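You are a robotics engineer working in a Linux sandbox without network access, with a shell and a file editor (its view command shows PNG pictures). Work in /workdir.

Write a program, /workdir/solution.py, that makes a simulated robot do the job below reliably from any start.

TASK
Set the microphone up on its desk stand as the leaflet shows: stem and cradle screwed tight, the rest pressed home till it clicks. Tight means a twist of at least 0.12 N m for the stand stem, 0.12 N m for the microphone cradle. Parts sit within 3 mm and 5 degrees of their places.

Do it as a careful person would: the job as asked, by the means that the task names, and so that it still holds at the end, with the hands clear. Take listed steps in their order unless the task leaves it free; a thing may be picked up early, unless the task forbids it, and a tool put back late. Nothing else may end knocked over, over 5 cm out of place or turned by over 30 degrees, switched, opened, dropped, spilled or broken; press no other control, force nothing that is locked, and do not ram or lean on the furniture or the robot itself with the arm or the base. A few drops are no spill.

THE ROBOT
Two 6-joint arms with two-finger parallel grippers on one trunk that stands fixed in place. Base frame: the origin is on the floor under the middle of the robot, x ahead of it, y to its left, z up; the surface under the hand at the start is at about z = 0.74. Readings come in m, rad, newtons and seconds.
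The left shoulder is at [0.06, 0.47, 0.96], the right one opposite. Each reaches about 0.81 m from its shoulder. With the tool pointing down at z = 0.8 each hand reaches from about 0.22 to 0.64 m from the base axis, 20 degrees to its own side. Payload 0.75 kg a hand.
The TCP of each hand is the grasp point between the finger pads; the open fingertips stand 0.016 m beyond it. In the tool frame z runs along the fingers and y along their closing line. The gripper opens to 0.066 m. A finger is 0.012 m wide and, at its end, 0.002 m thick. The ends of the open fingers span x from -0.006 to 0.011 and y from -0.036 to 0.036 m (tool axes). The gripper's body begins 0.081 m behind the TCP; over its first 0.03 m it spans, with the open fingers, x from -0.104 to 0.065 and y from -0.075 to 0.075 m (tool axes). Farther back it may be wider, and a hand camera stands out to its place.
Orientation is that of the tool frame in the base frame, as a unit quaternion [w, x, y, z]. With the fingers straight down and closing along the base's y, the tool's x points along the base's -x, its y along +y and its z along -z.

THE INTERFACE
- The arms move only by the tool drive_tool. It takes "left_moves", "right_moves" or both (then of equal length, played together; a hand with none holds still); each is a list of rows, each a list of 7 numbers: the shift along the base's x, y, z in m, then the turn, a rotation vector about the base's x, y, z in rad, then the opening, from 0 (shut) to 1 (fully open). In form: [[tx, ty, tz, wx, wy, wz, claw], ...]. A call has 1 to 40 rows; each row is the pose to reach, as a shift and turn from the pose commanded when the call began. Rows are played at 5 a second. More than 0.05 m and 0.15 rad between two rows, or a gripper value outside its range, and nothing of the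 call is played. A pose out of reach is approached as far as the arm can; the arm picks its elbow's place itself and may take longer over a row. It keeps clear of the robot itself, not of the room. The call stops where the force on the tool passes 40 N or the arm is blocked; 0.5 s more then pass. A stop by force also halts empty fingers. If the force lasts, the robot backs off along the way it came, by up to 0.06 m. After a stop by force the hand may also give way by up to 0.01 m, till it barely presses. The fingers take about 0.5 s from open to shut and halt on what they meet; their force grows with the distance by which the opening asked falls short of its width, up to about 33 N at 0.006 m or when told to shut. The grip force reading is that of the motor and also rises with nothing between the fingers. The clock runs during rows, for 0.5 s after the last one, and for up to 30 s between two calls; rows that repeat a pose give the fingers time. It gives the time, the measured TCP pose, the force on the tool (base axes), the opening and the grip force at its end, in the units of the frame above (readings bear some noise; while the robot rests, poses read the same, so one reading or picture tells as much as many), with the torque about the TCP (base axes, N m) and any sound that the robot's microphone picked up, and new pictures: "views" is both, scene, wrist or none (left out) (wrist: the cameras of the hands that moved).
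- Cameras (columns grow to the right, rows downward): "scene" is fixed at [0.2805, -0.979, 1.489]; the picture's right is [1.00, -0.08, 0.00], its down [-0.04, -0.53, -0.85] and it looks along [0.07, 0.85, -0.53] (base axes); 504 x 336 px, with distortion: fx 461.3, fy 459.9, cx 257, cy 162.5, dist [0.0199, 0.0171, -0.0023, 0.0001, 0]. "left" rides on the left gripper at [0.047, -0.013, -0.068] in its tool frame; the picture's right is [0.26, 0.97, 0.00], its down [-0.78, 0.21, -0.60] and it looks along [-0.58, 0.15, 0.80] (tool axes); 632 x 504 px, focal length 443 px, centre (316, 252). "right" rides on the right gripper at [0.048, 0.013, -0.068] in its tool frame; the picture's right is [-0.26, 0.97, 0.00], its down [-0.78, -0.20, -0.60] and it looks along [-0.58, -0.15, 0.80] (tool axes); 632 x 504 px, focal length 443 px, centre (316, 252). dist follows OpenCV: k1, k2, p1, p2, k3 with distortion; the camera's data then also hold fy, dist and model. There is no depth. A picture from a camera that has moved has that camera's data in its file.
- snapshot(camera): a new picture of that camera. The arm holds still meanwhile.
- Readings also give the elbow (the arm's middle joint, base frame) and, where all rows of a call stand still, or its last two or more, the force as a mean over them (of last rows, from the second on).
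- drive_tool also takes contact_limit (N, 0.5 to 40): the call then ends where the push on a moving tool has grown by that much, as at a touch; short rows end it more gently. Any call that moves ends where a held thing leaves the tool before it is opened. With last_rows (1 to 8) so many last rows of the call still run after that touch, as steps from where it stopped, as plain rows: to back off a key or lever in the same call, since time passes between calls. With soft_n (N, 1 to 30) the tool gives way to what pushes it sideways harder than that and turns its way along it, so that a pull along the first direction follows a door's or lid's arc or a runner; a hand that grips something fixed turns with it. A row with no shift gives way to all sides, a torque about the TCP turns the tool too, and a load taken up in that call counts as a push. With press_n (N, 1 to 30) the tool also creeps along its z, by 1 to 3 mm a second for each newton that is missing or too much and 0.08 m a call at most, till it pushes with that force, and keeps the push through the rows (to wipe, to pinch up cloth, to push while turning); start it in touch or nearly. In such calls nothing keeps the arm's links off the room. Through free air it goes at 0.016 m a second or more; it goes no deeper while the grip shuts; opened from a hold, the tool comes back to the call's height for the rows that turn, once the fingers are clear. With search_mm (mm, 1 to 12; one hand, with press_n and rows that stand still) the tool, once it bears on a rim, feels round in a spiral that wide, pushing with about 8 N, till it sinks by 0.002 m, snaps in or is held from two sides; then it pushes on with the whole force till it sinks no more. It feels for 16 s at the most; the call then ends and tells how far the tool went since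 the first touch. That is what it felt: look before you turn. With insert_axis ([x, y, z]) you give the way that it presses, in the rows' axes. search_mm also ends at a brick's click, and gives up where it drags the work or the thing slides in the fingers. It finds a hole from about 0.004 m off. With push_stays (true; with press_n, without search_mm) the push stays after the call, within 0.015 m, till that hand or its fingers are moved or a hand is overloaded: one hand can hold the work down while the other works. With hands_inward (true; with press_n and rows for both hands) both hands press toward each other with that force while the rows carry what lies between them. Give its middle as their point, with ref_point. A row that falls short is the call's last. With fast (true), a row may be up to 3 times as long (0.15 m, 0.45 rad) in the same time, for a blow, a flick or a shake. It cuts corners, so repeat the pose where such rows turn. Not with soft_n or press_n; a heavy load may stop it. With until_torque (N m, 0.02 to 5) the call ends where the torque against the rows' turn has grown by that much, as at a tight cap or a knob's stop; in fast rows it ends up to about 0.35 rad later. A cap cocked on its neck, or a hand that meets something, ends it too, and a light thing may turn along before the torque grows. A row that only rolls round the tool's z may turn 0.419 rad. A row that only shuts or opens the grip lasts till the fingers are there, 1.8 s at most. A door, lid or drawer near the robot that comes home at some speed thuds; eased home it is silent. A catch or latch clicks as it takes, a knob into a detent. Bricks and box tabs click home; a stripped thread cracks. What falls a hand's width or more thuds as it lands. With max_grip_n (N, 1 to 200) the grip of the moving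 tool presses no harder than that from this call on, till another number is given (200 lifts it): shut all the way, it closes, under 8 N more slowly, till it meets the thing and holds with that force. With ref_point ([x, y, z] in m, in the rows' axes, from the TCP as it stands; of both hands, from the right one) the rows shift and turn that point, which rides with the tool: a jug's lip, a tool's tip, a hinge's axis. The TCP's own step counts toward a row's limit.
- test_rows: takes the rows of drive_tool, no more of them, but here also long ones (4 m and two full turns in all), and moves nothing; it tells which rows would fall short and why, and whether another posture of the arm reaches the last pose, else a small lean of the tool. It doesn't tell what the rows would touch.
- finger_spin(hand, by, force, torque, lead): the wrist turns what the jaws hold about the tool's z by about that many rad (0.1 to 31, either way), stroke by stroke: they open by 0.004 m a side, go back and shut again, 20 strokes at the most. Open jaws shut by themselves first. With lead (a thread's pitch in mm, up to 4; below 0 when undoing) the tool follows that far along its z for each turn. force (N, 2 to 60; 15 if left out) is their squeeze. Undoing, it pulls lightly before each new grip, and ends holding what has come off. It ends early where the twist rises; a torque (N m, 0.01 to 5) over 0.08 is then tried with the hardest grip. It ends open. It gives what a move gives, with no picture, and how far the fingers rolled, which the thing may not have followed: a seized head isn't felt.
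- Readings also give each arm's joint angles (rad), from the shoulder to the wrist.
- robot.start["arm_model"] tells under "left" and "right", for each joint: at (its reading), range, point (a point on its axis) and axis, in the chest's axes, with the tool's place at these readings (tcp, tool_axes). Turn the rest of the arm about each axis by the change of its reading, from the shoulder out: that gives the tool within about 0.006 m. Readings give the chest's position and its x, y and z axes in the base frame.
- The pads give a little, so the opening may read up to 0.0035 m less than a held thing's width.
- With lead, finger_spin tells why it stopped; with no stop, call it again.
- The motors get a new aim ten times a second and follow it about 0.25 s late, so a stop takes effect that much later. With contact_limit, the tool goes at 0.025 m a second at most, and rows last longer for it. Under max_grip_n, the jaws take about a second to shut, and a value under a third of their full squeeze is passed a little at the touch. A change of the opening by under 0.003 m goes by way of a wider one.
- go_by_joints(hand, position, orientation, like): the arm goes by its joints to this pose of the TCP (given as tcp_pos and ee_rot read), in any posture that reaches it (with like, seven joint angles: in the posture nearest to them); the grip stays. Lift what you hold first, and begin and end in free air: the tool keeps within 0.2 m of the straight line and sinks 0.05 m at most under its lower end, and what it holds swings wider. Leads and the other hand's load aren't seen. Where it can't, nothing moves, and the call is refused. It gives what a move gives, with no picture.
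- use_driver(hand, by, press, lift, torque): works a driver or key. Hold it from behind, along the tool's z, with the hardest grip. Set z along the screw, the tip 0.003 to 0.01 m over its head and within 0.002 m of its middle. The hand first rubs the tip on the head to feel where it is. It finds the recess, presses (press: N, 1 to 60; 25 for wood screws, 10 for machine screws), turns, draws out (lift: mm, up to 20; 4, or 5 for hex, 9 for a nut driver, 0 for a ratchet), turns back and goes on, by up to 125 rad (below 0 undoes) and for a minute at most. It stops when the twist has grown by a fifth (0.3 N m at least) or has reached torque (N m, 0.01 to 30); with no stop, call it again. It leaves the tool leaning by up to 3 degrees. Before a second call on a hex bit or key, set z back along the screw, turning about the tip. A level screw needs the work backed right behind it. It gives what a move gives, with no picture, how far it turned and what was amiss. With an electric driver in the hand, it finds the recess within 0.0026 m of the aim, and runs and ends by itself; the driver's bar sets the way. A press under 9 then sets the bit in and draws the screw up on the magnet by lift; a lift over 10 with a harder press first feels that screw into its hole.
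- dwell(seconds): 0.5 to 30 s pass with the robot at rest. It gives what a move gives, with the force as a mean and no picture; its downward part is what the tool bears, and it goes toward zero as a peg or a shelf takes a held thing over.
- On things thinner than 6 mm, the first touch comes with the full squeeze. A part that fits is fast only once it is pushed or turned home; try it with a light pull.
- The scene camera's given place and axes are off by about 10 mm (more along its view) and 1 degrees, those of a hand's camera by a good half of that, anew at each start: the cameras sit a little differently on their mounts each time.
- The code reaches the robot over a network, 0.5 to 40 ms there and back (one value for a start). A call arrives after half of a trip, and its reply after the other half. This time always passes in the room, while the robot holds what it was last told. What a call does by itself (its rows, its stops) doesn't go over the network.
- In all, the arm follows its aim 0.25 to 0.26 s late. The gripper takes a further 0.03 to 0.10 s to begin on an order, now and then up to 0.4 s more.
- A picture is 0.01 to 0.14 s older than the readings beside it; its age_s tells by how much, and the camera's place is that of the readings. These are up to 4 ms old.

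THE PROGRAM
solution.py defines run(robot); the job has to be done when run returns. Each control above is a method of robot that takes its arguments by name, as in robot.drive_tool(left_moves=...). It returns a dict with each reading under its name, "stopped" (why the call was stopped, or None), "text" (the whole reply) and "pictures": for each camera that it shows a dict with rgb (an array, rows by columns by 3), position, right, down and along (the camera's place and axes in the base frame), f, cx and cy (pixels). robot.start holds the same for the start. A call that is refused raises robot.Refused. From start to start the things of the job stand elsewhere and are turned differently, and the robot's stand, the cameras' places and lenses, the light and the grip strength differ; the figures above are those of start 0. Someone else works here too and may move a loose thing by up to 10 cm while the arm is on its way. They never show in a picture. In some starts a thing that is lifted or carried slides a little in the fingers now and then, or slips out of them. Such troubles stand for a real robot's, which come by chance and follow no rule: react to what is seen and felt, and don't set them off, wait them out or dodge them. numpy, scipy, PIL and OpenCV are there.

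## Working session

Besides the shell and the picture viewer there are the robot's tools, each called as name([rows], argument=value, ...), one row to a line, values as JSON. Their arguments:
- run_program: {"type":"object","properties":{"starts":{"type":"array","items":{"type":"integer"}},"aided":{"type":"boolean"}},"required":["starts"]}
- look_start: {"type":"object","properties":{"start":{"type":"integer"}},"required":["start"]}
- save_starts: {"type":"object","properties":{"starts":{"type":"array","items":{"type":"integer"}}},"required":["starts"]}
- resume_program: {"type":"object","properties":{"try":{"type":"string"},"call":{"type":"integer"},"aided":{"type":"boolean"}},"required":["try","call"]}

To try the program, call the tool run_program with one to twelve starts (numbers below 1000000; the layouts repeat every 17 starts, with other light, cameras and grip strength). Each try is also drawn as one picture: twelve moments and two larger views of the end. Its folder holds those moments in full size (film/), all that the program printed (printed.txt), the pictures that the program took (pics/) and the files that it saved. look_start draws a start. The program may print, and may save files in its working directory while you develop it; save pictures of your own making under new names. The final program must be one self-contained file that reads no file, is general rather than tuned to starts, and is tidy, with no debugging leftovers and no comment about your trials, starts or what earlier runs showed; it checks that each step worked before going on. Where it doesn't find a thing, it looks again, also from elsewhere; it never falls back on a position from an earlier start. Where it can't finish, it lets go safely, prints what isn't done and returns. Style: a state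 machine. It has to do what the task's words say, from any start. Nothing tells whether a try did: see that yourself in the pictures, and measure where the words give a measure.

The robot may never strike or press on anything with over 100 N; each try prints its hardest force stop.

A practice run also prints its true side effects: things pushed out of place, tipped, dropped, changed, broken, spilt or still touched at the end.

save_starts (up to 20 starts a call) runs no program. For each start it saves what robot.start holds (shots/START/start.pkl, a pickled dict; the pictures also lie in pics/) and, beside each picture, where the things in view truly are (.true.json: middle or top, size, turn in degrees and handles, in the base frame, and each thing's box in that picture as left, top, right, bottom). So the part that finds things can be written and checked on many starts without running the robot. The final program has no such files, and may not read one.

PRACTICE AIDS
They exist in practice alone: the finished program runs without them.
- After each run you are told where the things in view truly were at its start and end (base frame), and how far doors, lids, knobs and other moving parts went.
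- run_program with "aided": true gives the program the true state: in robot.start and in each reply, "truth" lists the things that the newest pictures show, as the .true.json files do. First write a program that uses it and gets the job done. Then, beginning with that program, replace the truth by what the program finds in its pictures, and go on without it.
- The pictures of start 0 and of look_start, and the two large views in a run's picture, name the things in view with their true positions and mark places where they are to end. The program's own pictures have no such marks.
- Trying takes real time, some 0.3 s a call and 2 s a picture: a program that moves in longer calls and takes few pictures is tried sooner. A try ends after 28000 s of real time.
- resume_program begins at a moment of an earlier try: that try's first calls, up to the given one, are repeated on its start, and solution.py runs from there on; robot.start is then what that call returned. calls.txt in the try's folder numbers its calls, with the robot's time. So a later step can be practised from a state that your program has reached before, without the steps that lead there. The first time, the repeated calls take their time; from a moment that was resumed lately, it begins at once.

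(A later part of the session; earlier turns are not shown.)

```bash
cd /workdir && cat src/60_room.py src/70_hand.py src/80_job.py
```

```text
# ---------------------------------------------------------------- keeping clear of things

FINGER_BALLS = np.array([[1, 1, 12.5, 2.5], [7, 1, 12.5, 2.5], [-1, 3.5, 5, 4], [7, 3.5, 5, 4],
                         [-3, 6, -6, 6], [8, 6, -6, 6], [-6, 10.5, -22, 9], [8, 10.5, -22, 9],
                         [-9, 15, -40, 13], [9, 15, -40, 13], [-10, 14, -62, 14], [10, 14, -62, 14]]) * MM
BODY_BALLS = np.array([[x, y, -96, 16] for x in (-14, 14) for y in (-62, -38, -13, 13, 38, 62)]
                      + [[-83, 0, -105, 32], [-45, 0, -115, 26], [52, 0, -77, 22], [38, 0, -102, 20],
                         [0, 0, -128, 36], [0, 0, -165, 34], [0, 0, -200, 34]]) * MM
LOAD_BALLS = {
    "stem": [[0, 0, 12, 15], [0, 0, 35, 10], [0, 0, 55, 10], [0, 0, 73, 9]],
    "cradle": [[0, 0, 11, 13], [0, 0, 31, 25]],
    "body": [[0, 0, z, 16] for z in (14, 36, 58, 80, 104)],
    "grille": [[0, 0, 17, 20], [0, 0, 34, 19]],
    "shield": ([[0, 0, 14, 7], [0, 0, 33, 11], [0, 0, 54, 11]] + [[0, 0, z, 6] for z in range(75, 170, 15)]
               + [[0, 34 * np.cos(a), 209 + 34 * np.sin(a), 9] for a in np.arange(14) * np.pi / 7]),
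}
ROBOT_BODY = Solids([pose((-0.12, 0, 0.6)), pose((-0.2, 0, 1.2))] + [pose(p) for p in SHOULDER.values()],
                    [(0.3, 0.7, 0.235), (0.2, 0.25, 0.5), (0.08, 0.08, 0.12), (0.08, 0.08, 0.12)],
                    [False, False, True, True])
CLUTTER_CORNER, CLUTTER_STEP, CLUTTER_CELLS = np.array([0.1, -0.7, TABLE + 0.005]), 0.01, (80, 141, 34)


class Room:
    """Distances from an arm to the table, the job's things, the other arm and whatever else stands about."""

    def __init__(self, world):
        self.world, self.hands, self.clutter = world, {}, None
        self.random = np.random.default_rng(1)

    def map_clutter(self, views):
        """Counts as taken all space up to 0.18 m over the table through which no view saw bare wood."""
        world = self.world
        cells = CLUTTER_CORNER + CLUTTER_STEP * grid(*map(np.arange, CLUTTER_CELLS[:2] + (18,)))
        free = np.zeros(len(cells), bool)
        for view in views:
            near = apply(inverse(world.camera(view)), cells)
            bare = cv2.morphologyEx(np.uint8(view.wood()), cv2.MORPH_OPEN, round_kernel(4)) > 0
            wood, shown = view.lookup(bare, view.project(near))
            free |= wood & shown & (near[:, 2] > 0.05)
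        free |= world.solids().distance(cells) < 0.03
        free |= cells[:, 0] < 0.22
        taken = np.zeros(CLUTTER_CELLS, bool)
        taken[..., :18] = np.cumsum(free.reshape(CLUTTER_CELLS[:2] + (18,)), 2) == 0
        taken = ndimage.binary_opening(taken, np.ones((2, 2, 1)))
        self.clutter = (ndimage.distance_transform_edt(~taken) - ndimage.distance_transform_edt(taken)) * CLUTTER_STEP

    def robot_parts(self, side):
        """The robot's own stand and its other arm."""
        solids = Solids()
        for hand in self.hands.values():
            if hand.side != side:
                T, points, _ = chain(hand.side, hand.q + self.world.zeros(hand.side))
                middle, along = (points[2] + points[4]) / 2, unit(points[4] - points[2])
                forearm = pose(middle, rot(unit(np.cross(Z, along)) * np.arccos(along[2])))
                solids = Solids([T @ pose((-0.02, 0, -0.1)), T @ pose((0, 0, -0.1)), forearm],
                                [(0.09, 0.075, 0.04), (0.05, 0.05, 0.12), (0.04, 0.04, 0.18)], [False, True, True])
        return solids + ROBOT_BODY

    def clearance(self, side, Q, width, load=None, touching=(), extra=Solids()):
        """The least distance to any obstacle in each posture.

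        load is a held thing's name and its pose in the tool's axes. The fingers' ends and the load may
        come near the things named in touching, and the load near the table if "table" is among them.
        """
        world = self.world
        good = within_range(Q)
        out = np.full(len(Q), -1.0)
        if not good.any():
            return out
        T, points, _ = chain(side, Q[good] + world.zeros(side))
        finger = FINGER_BALLS + [0, width / 2, 0, 0]
        balls = np.vstack([finger, finger * [1, -1, 1, 1], BODY_BALLS])
        is_load = np.zeros(len(balls), bool)
        if load:
            held = np.array(LOAD_BALLS[load[0]]) * MM
            balls = np.vstack([balls, np.c_[apply(load[1], held[:, :3]), held[:, 3]]])
            is_load = np.arange(len(balls)) >= len(is_load)
        forearm = points[:, 4:5] + np.linspace(0.15, 1, 6)[:, None] * (points[:, 2:3] - points[:, 4:5])
        centres = apply(world.stand(side), np.concatenate([apply(T, balls[:, :3]), forearm], 1))
        radii, is_load = np.r_[balls[:, 3], [0.036] * 6], np.r_[is_load, [False] * 6]
        may_touch = is_load | np.r_[balls[:, 2] > -0.05, [False] * 6]
        distance = centres[..., 2] - TABLE
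        if "table" in touching:
            distance[:, is_load] = 1
        away = [*touching, load and load[0]]
        touched = [name for name in world.things if name not in touching or name == away[-1]]
        for solids, which in ((world.solids(away) + self.robot_parts(side) + extra, slice(None)),
                              (world.solids(touched), ~may_touch)):
            some = centres[:, which]
            distance[:, which] = np.minimum(distance[:, which], solids.distance(some.reshape(-1, 3)).reshape(some.shape[:2]))
        if self.clutter is None:
            other = centres[..., 2] - (TABLE + 0.26)
        else:
            index = np.moveaxis((centres - CLUTTER_CORNER) / CLUTTER_STEP, -1, 0)
            other = ndimage.map_coordinates(self.clutter, index, order=1, mode="nearest")
            other += np.maximum(index[2] - CLUTTER_CELLS[2], 0) * CLUTTER_STEP + 0.01 * may_touch
        out[good] = (np.minimum(distance, other) - radii).min(1)
        return out

    def route(self, side, start, goal, width, load=None, touching=()):
        """Postures between which straight moves of the joints are clear, or None. A load stays about as it leans."""
        world = self.world
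        ends = np.array([np.clip(start, JOINT_LOW + 1e-3, JOINT_HIGH - 1e-3), goal])
        tools = world.tool(side, ends)
        at_ends = self.clearance(side, ends, width, load, touching)

        def passable(Q):
            T = world.tool(side, Q)
            gone = np.linalg.norm(T[:, None, :3, 3] - tools[:, :3, 3], axis=2)
            needed = np.minimum(0.018, (at_ends - 0.002 + 0.15 * gone).min(1))
            good = self.clearance(side, Q, width, load, touching) >= needed
            return good & (lean_of(T @ load[1]) < lean_of(tools @ load[1]).max() + 0.3) if load else good

        def between(a, b):
            return np.linspace(a, b, 3 + int(np.abs(b - a) @ [0.6, 0.6, 0.45, 0.2, 0.2, 0.1] / 0.015))

        if passable(between(*ends)).all():
            return ends
        for count in (150, 500):
            along = np.clip(self.random.uniform(-0.3, 1.3, (count, 1)), 0, 1)
            Q = ends[0] + along * (ends[1] - ends[0])
            T = world.tool(side, Q)
            reach = self.random.uniform(0.02, 0.25, (count, 1))
            shift = reach * unit(self.random.normal(size=(count, 3)) * 0.6 + Z * 0.8
                                 + 0.5 * unit(SHOULDER[side] - T[:, :3, 3]) - 0.5 * T[:, :3, 2])
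            turn = spin(2, self.random.normal(size=count) * reach[:, 0] * 2)
            Q = world.joints(side, pose(T[:, :3, 3] + shift, turn @ T[:, :3, :3]), Q)
            Q = Q[within_range(Q)]
            nodes = np.vstack([ends, Q[passable(Q)][:120]])
            cost = np.linalg.norm((nodes[:, None] - nodes) * [0.6, 0.6, 0.45, 0.2, 0.2, 0.1], axis=2) + 0.03
            checked = set()
            for _ in range(250):
                length, before = csgraph.dijkstra(cost, indices=0, return_predecessors=True)
                if not np.isfinite(length[1]):
                    break
                path = [1]
                while path[0]:
                    path.insert(0, before[path[0]])
                for a, b in zip(path, path[1:]):
                    if (a, b) not in checked and not passable(between(nodes[a], nodes[b])).all():
                        cost[a, b] = cost[b, a] = 0
                        break
                    checked.add((a, b))
                else:
                    return nodes[path]
        return None
# ---------------------------------------------------------------- moving one hand

STIFFNESS = np.array([43, 265, 227, 10.4, 37, 10.4])
PLAY = np.array([2.5, 3.5, 7.2, 3.2, 3.0, 2.7]) * 0.001
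SAG = np.array([0, 0.039, 0.023, 0.03, 0.03, 0])


class Trouble(Exception):
    """A step could not be carried out."""


class Missing(Trouble):
    """A thing is not where it was believed to be."""

    def __init__(self, name):
        super().__init__(f"the {name} is not where it was")
        self.name = name


class Hand:
    """One arm. Its aim is kept ahead of the wanted posture by the sag and the friction of each joint."""

    def __init__(self, robot, side, world, room):
        self.robot, self.side, self.world, self.room = robot, side, world, room
        room.hands[side] = self
        self.read(robot.start)
        self.claw = min(1.0, self.width / FULL_OPENING)
        self.lead, self.unsure = self.slack(self.q)[0], np.ones(6, bool)

    def read(self, reply):
        side = self.side
        q = np.delete(reply[f"{side}_joint angles"], 2) * JOINT_SIGN[side]
        T = chain(side, q)[0]
        error = np.r_[reply[f"{side}_tcp_pos"] - T[:3, 3],
                      unrot(from_quaternion(reply[f"{side}_ee_rot"]) @ T[:3, :3].T)]
        weight = np.array([3, 3, 3, 1, 1, 1])
        J = jacobian(side, q) * weight[:, None]
        self.q = q + np.linalg.solve(J.T @ J + np.eye(6), J.T @ (weight * error))
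        self.width = reply[f"{side}_gripper_width"]
        self.force = np.array(reply[f"{side}_wrist_force"])
        self.twist = -np.array(reply[f"{side}_wrist_torque"]) @ T[:3, 2]

    @property
    def tool(self):
        return self.world.tool(self.side, self.q)

    @property
    def load(self):
        held = [name for name in self.world.things if self.world.held_by(name) == self.side]
        return (held[0], self.world.where(held[0])) if held else None

    def joints(self, T, near=None):
        return self.world.joints(self.side, T, self.q if near is None else near)

    def slack(self, q):
        """The lead that each joint needs against gravity, and against its friction."""
        T, points, axes = chain(self.side, q)
        sag = SAG * np.cross(axes, (T[:3, 3] + points[4]) / 2 - points)[:, 2]
        return sag, PLAY + np.abs(sag) * [0, 0.5, 0, 0, 0, 0]

    def drive(self, aims, claws=None, **options):
        """Plays joint aims as rows from the present aim."""
        start, rows = chain(self.side, self.q + self.lead)[0], []
        for T, claw in zip(chain(self.side, np.array(aims))[0], claws or [self.claw] * len(aims)):
            rows.append([*(T[:3, 3] - start[:3, 3]), *unrot(T[:3, :3] @ start[:3, :3].T), claw])
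        reply = self.robot.drive_tool(**{f"{self.side}_moves": np.array(rows).tolist()}, **options)
        self.read(reply)
        self.claw, self.lead = rows[-1][6], aims[-1] - self.q
        if reply["stopped"] or "press_n" in options:
            self.lead = np.zeros(6) if "now the measured one" in reply["text"] else self.slack(self.q)[0]
            self.unsure[:] = True
        return reply

    def follow(self, Q, push=0.0, hold=0, **options):
        """Moves through postures. push is a downward force to be added at each of them."""
        start, last, aims = self.q, self.q.copy(), []
        extra, way = self.lead - self.slack(self.q)[0], np.zeros(6)
        for q in Q:
            sag, play = self.slack(q)
            moving = np.abs(q - last) > 0.0012
            way[moving], last[moving] = np.sign(q - last)[moving], q[moving]
            extra = np.where(way != 0, play * way, extra)
            if push:
                bend = -push * jacobian(self.side, q)[2] / STIFFNESS
                extra[:5] = (bend + np.clip(2 * bend, -play, play))[:5]
            aims.append(q + sag + extra)
        reply = self.drive(aims + aims[-1:] * hold, **options)
        if not (push or reply["stopped"]):
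            sag, play = self.slack(self.q)
            moved = (np.abs(self.q - start) > 0.004) & (way != 0)
            self.lead += moved * np.where(self.unsure, 1, 0.4) * (sag + play * way - self.lead)
            self.lead = np.clip(self.lead, sag - play - 0.003, sag + play + 0.003)
            self.unsure &= ~moved
        return reply

    def line(self, T, step=0.012):
        """The postures on a straight line to a tool pose."""
        start, Q = self.tool, [self.q]
        shift, turn = T[:3, 3] - start[:3, 3], unrot(T[:3, :3] @ start[:3, :3].T)
        count = 1 + int(max(np.linalg.norm(shift) / step, np.linalg.norm(turn) / 0.1))
        for part in np.arange(1, count + 1) / count:
            Q.append(self.joints(pose(start[:3, 3] + part * shift, rot(part * turn) @ start[:3, :3]), Q[-1]))
        if not np.isfinite(Q).all() or count > 38:
            raise Trouble(f"the {self.side} hand cannot go straight there")
        return Q[1:]

    def move(self, T, step=0.012, **options):
        return self.expect_free(self.follow(self.line(T, step), **options))

    def settle(self, T, point=(0, 0, 0), within=0.7 * MM, step=0.012):
        """Goes straight to a pose and corrects until a point of the tool is within reach of its place."""
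        for attempt in range(4):
            error = apply(self.tool, np.array([point]))[0] - apply(T, np.array([point]))[0]
            turned = np.linalg.norm(unrot(self.tool[:3, :3] @ T[:3, :3].T))
            if np.linalg.norm(error * [1, 1, 0.4]) < within * (1 + attempt / 4) and turned < 0.015:
                return
            self.move(T, step)

    def expect_free(self, reply):
        if reply["stopped"]:
            raise Trouble(f"the {self.side} hand was stopped: {reply['stopped']}")
        return reply

    def travel(self, goal, touching=()):
        """Goes to a posture by a clear route."""
        for _ in range(3):
            load = self.load
            route = self.room.route(self.side, self.q, goal, self.width, load, touching)
            if route is None:
                raise Trouble(f"no clear route for the {self.side} hand")
            Q = []
            for a, b in zip(route, route[1:]):
                T = chain(self.side, np.linspace(a, b, 21))[0]
                pace = max(np.linalg.norm(np.diff(T[:, :3, 3], axis=0), axis=1).max() / (0.025 if load else 0.036),
                           max(np.linalg.norm(unrot(u[:3, :3] @ v[:3, :3].T)) for u, v in zip(T, T[1:])) / 0.115,
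                           np.abs(b - a).max() / 20 / 0.13)
                speed = np.minimum(1, np.arange(1, int(20 * pace) + 5) / 3)
                speed = np.minimum(speed, speed[::-1])
                Q += list(a + (np.cumsum(speed) / speed.sum())[:, None] * (b - a))
            for part in np.array_split(Q, 1 + len(Q) // 40):
                self.expect_free(self.follow(part))
            if np.abs(self.q - goal).max() < 0.15:
                return
            if np.abs(self.q - goal)[3] > 1.5:
                self.untangle()
        raise Trouble(f"the {self.side} arm does not take the posture asked")

    def untangle(self):
        """Turns a wrist that has flipped over back, high above the table."""
        self.move(shifted(self.tool, Z * np.clip(TABLE + 0.35 - self.tool[2, 3], 0, 0.2)))

    def grip(self, width):
        """Opens or shuts the fingers to a width; 0 grips with full force."""
        self.claw = min(1.0, width / FULL_OPENING)
        return self.drive([self.q + self.lead] * 2)

    def view(self):
        shot = self.robot.snapshot(camera=self.side)["pictures"][self.side]
        return self.world.add(View(self.side, shot, self.q, self.width))

    def sees(self, tools, points):
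        """Which points of the room the camera would see from each tool pose, past the fingers and the load."""
        mount, model = self.world.mount(self.side), self.world.views[0]
        on_tool = apply(inverse(tools), points).reshape(-1, 3)
        near = apply(inverse(mount), on_tool)
        seen = (np.abs(model.project(near) - model.centre) < model.size / 2 - 15).all(1) & (near[:, 2] > 0.04)
        seen &= ~fingers_hide(self.width - 0.004, mount[:3, 3], on_tool)
        if self.load:
            seen &= ~SHAPES[self.load[0]].solids.placed(self.load[1]).hides(mount[:3, 3], on_tool)
        return seen.reshape(len(tools), -1)
# ---------------------------------------------------------------- finding the things

PARTS = ("stem", "cradle", "body", "grille", "shield")
WORK_MIDDLE = np.array([0.46, 0.0, TABLE])
WORK_SPAN = (0.24, 0.32)


def turned(step, end=2 * np.pi):
    return pose(R=spin(2, np.arange(0, end, step)))


class Scout:
    """Chooses where to look from, and finds the things."""

    def __init__(self, world, room, hands):
        self.world, self.room, self.hands = world, room, hands
        self.random = np.random.default_rng(2)

    def park(self, hand):
        side = np.sign(SHOULDER[hand.side][1])
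        goal = hand.joints(pose((0.27, 0.47 * side, TABLE + 0.37), pointing(0, 0.1)), np.zeros(6))
        if np.abs(goal - hand.q).max() > 0.1:
            hand.travel(goal)

    def use(self, hand):
        """Gets the other hand out of the way."""
        for other in self.hands.values():
            if other is not hand:
                self.park(other)
        return hand

    def overviews(self, hand, aim, ranges, count=4000):
        """Clear postures from which the camera looks down at about the aim."""
        toward = aim - SHOULDER[hand.side]
        heading = np.arctan2(toward[1], toward[0]) + self.random.uniform(-1.3, 1.3, count)
        along = pointing(heading, self.random.uniform(0.15, 0.85, count))[..., 2]
        R = pointing(heading, np.arccos(-along[:, 2]), self.random.uniform(-1.1, 1.1, count))
        R = R @ spin(2, yaw_of(self.world.mount(hand.side)))
        distance = self.random.uniform(*ranges, (count, 1))
        eyes = aim + self.random.normal(size=(count, 3)) * [0.2, 0.2, 0] * distance - along * distance
        Q = hand.joints(pose(eyes, R) @ inverse(self.world.mount(hand.side)), np.zeros(6))[eyes[:, 0] > 0.2]
        Q = Q[within_range(Q) & (Q[:, 4] > 0.35) & (np.abs(Q[:, 3]) < 1.3) & (Q[:, 2] > 0.55)][:600]
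        return Q[self.room.clearance(hand.side, Q, hand.width, hand.load) > 0.025]

    def tour(self, hand, aim, cells, seen, count, ranges):
        """Takes pictures of the aim from unlike postures, covering the cells that were seen least."""
        Q = self.overviews(hand, aim, ranges)
        if not len(Q):
            return []
        tools = self.world.tool(hand.side, Q)
        covered = hand.sees(tools, cells)
        centred = hand.sees(tools, aim + grid([-0.05, 0.05], [-0.05, 0.05], [0.01])).mean(1)
        views, weight = [], [2, 2, 1.5, 1.5, 1.5, 0.7]
        for _ in range(count):
            earlier = np.array([view.q for view in self.world.views[-20:] if view.side == hand.side] + [hand.q])
            unlike = np.linalg.norm((Q[:, None] - earlier) * weight, axis=2)
            gain = covered @ 0.5 ** seen / (0.5 ** seen).sum()
            best = np.argmax(2 * gain + 0.5 * np.minimum(unlike.min(1), 1.6) - 0.12 * unlike[:, -1] + 2 * centred)
            hand.travel(Q[best])
            views.append(hand.view())
            seen += covered[best]
        return views

    def survey(self):
        """Looks the table over with both hands, corrects the arms' readings and finds the things."""
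        world = self.world
        aim, views = WORK_MIDDLE, []
        offsets = grid(*(np.linspace(-s, s, 9) for s in WORK_SPAN), [0.03])
        seen = np.zeros(len(offsets))
        for hand in self.hands.values():
            self.use(hand).grip(FULL_OPENING)
            own = []
            for count in (2, 5):
                own += self.tour(hand, aim, aim * [0, 1, 0] + WORK_MIDDLE + offsets, seen, count, (0.34, 0.52))
                discs = [(world.camera(view) @ disc.T)[:3, 3] for view in views + own if (disc := world.spot_disc(view))]
                aim = np.r_[np.median(discs, 0)[:2], TABLE] if discs else aim
            if not world.fit_mount(own):
                raise Trouble(f"the {hand.side} camera does not show its fingers")
            views += own
        agreed = world.anchor(views)
        if min(sum(view.side == side for view in agreed) for side in self.hands) < 4:
            raise Missing("base")
        T, _ = world.search(SHAPES["base"], views, turned(0.1), world.where("base")[:3, 3], (0, 0))
        world.put("base", T, doubt(0.01, yaw=0.1))
        world.observe(views)
        for name in ("shield", "cradle", "grille", "body", "stem"):
            self.locate(name, views, WORK_MIDDLE + T[:3, 3] * Y, WORK_SPAN)
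            world.observe(views, (4,))
        world.observe(views, (3,))
        self.room.map_clutter(views)
        return views

    def locate(self, name, views, middle, span):
        """Searches the views for a standing thing, and notes its place if its edges bear that out."""
        world = self.world
        others = [other for other in world.things if other != name and (name, other) != ("shield", "holder")]
        T, score = world.search(SHAPES["rod" if name == "shield" else name], views, [pose()], middle, span, 0.004, 3, others)
        if name == "shield":
            T, _ = world.search(SHAPES[name], views, turned(0.05, np.pi), T[:3, 3], (0.002, 0.002), 0.002)
            world.put("holder", T, doubt(0.01, yaw=0.1))
            world.fix(name, "holder", pose())
        else:
            world.put(name, T, doubt(0.01))
        print(name, T[:2, 3], round(score, 2))
```

```bash
cd /workdir && cat dev/lib.py dev/harness.py dev/r1.py; cat lay.py | head -40; ls; ls runs | tail -20
```

```text
import glob,pickle,time,sys,json
exec(''.join(open(f).read()+'\n' for f in sorted(glob.glob('/workdir/src/[0-7]*.py'))))
np.set_printoptions(precision=4, suppress=True, linewidth=170)
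NAMES={'stand stem':'stem','microphone body':'body','mesh grille':'grille','microphone cradle':'cradle','stand base':'base','shield holder':'holder','pop shield':'shield'}
def fused(side,r):
    q=np.delete(r[side+'_joint angles'],2)*JOINT_SIGN[side];T=chain(side,q)[0];W=np.array([3.]*3+[1.]*3)
    e=np.r_[r[side+'_tcp_pos']-T[:3,3],unrot(from_quaternion(r[side+'_ee_rot'])@T[:3,:3].T)];J=jacobian(side,q)*W[:,None]
    return q+np.linalg.solve(J.T@J+np.eye(6),J.T@(W*e))
def load(run):
    V=[]
    for r in pickle.load(open(run+'/log.pkl','rb')):
        for c,p in (r.get('pictures') or {}).items():
            if c=='scene': continue
            st=r.get('_last',r);v=View(c,p,fused(c,st),st[c+'_gripper_width']);v.truth=r.get('truth');V.append(v)
    return V
def true_poses(things):
    P={}
    for t in things:
        n=NAMES.get(t['name'])
        if not n: continue
        R=rot([0,0,np.radians(t['yaw'])]);p=np.array([*t['centre'][:2],0.74])
        if n=='base': p-=R@[0.008,0,0]
        P[n]=pose(p,R)
    return P
def shot_truth(s):
    P={}
    for f in glob.glob('/workdir/shots/%d/pics/*.true.json'%(s%17)):
        j=json.load(open(f));P.update(true_poses(j if isinstance(j,list) else j['things']))
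    return P
def draw(w,v,names=None,sc=1,up=True):
    im=cv2.resize((255*(v.rgb[...,::-1]/255.)**.7).astype(np.uint8),None,fx=sc,fy=sc,interpolation=cv2.INTER_CUBIC);m=w.mount(v.side)
    for n in names or w.things:
        if w.held_by(n) not in(None,v.side): continue
        T=w.before_camera(v,n);eye=inverse(T)[:3,3];p,t,k=SHAPES[n].outline(eye);h=SHAPES[n].solids.hides(eye,p)|fingers_hide(v.width,m[:3,3],apply(m@T,p))
        for u in v.project(apply(T,p[~h])):
            if (abs(u)<2000).all(): cv2.circle(im,tuple(((u+.5)*sc).astype(int).tolist()),0 if sc<2 else 1,(0,255,0),-1)
    return np.ascontiguousarray(im[::-1,::-1]) if up else im
def tile(ims,cols,out,sc=1):
    ims=ims+[0*ims[0]]*(-len(ims)%cols)
    cv2.imwrite(out,cv2.resize(np.vstack([np.hstack(ims[i:i+cols]) for i in range(0,len(ims),cols)]),None,fx=sc,fy=sc,interpolation=cv2.INTER_AREA))
def thaw(run):
    d=pickle.load(open(run+'/state.pkl','rb'));V=[]
    for r in d['views']:
        v=View.__new__(View);v.__dict__.update(r);v.size=np.array([632,504]);v.centre=np.array([315.5,251.5]);v.sightings,v.block,v.maps={},None,{};v.open_pixels=np.ones((504,632),bool);V.append(v)
    return V,d


import pickle, time
np.set_printoptions(precision=4, suppress=True, linewidth=170)
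class Spy:
    def __init__(s,robot): s.r=robot;s.start=robot.start;s.Refused=robot.Refused;s.n=0;s.log=[];s.truth={}
    def __getattr__(s,name):
        f=getattr(s.r,name)
        def call(**k):
            r=f(**k);s.n+=1
            for t in r.get('truth') or []: s.truth[t['name']]=t
            s.log.append((name,k,{a:b for a,b in r.items() if a!='pictures'}));return r
        return call
def freeze(world):
    import zlib
    V=[dict(side=v.side,q=v.q,width=v.width,on_tool=v.on_tool,rgb=np.asarray(v.rgb).astype(np.uint8),focal=v.focal) for v in world.views]
    return V
def run(robot):
    robot=Spy(robot);w=World();room=Room(w);hands={s:Hand(robot,s,w,room) for s in('right','left')}
    for s,h in hands.items(): w.add(View(s,robot.start['pictures'][s],h.q,h.width))
    sc=Scout(w,room,hands);t=time.process_time()
    try:
        V=sc.survey()
    except Trouble as e: print('TROUBLE',e)
    print(robot.n,'calls',time.process_time()-t)
    pickle.dump(dict(views=freeze(w),log=robot.log,x=w.x,things={n:w.where(n) for n in w.things},clutter=room.clutter,mounts=w.mounts),open('state.pkl','wb'))
import json,glob
names=['stand base','stand stem','microphone cradle','microphone body','mesh grille','pop shield','shield holder']
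for s in range(17):
    T={}
    for f in glob.glob(f'shots/{s}/pics/*.true.json'):
        for t in json.load(open(f))['things']: T[t['name']]=t
    print('==',s)
    for n in names:
        t=T.get(n)
        print('  ',n, t and (t['centre'],t['size'],t['yaw']))
    print('   others:',[(n,t['centre'][:2]) for n,t in T.items() if n not in names])
dev
lay.py
m1.png
m2.png
mont.py
pics
runs
shots
solution.py
src
start0
014_start11
015_start11
016_start11
017_start11
018_start11
019_start11
020_start11
021_start11
022_start11
023_start11
024_start11
025_start11
026_start0
026_start6
027_start0
027_start1
027_start2
027_start3
027_start6
027_start9
```

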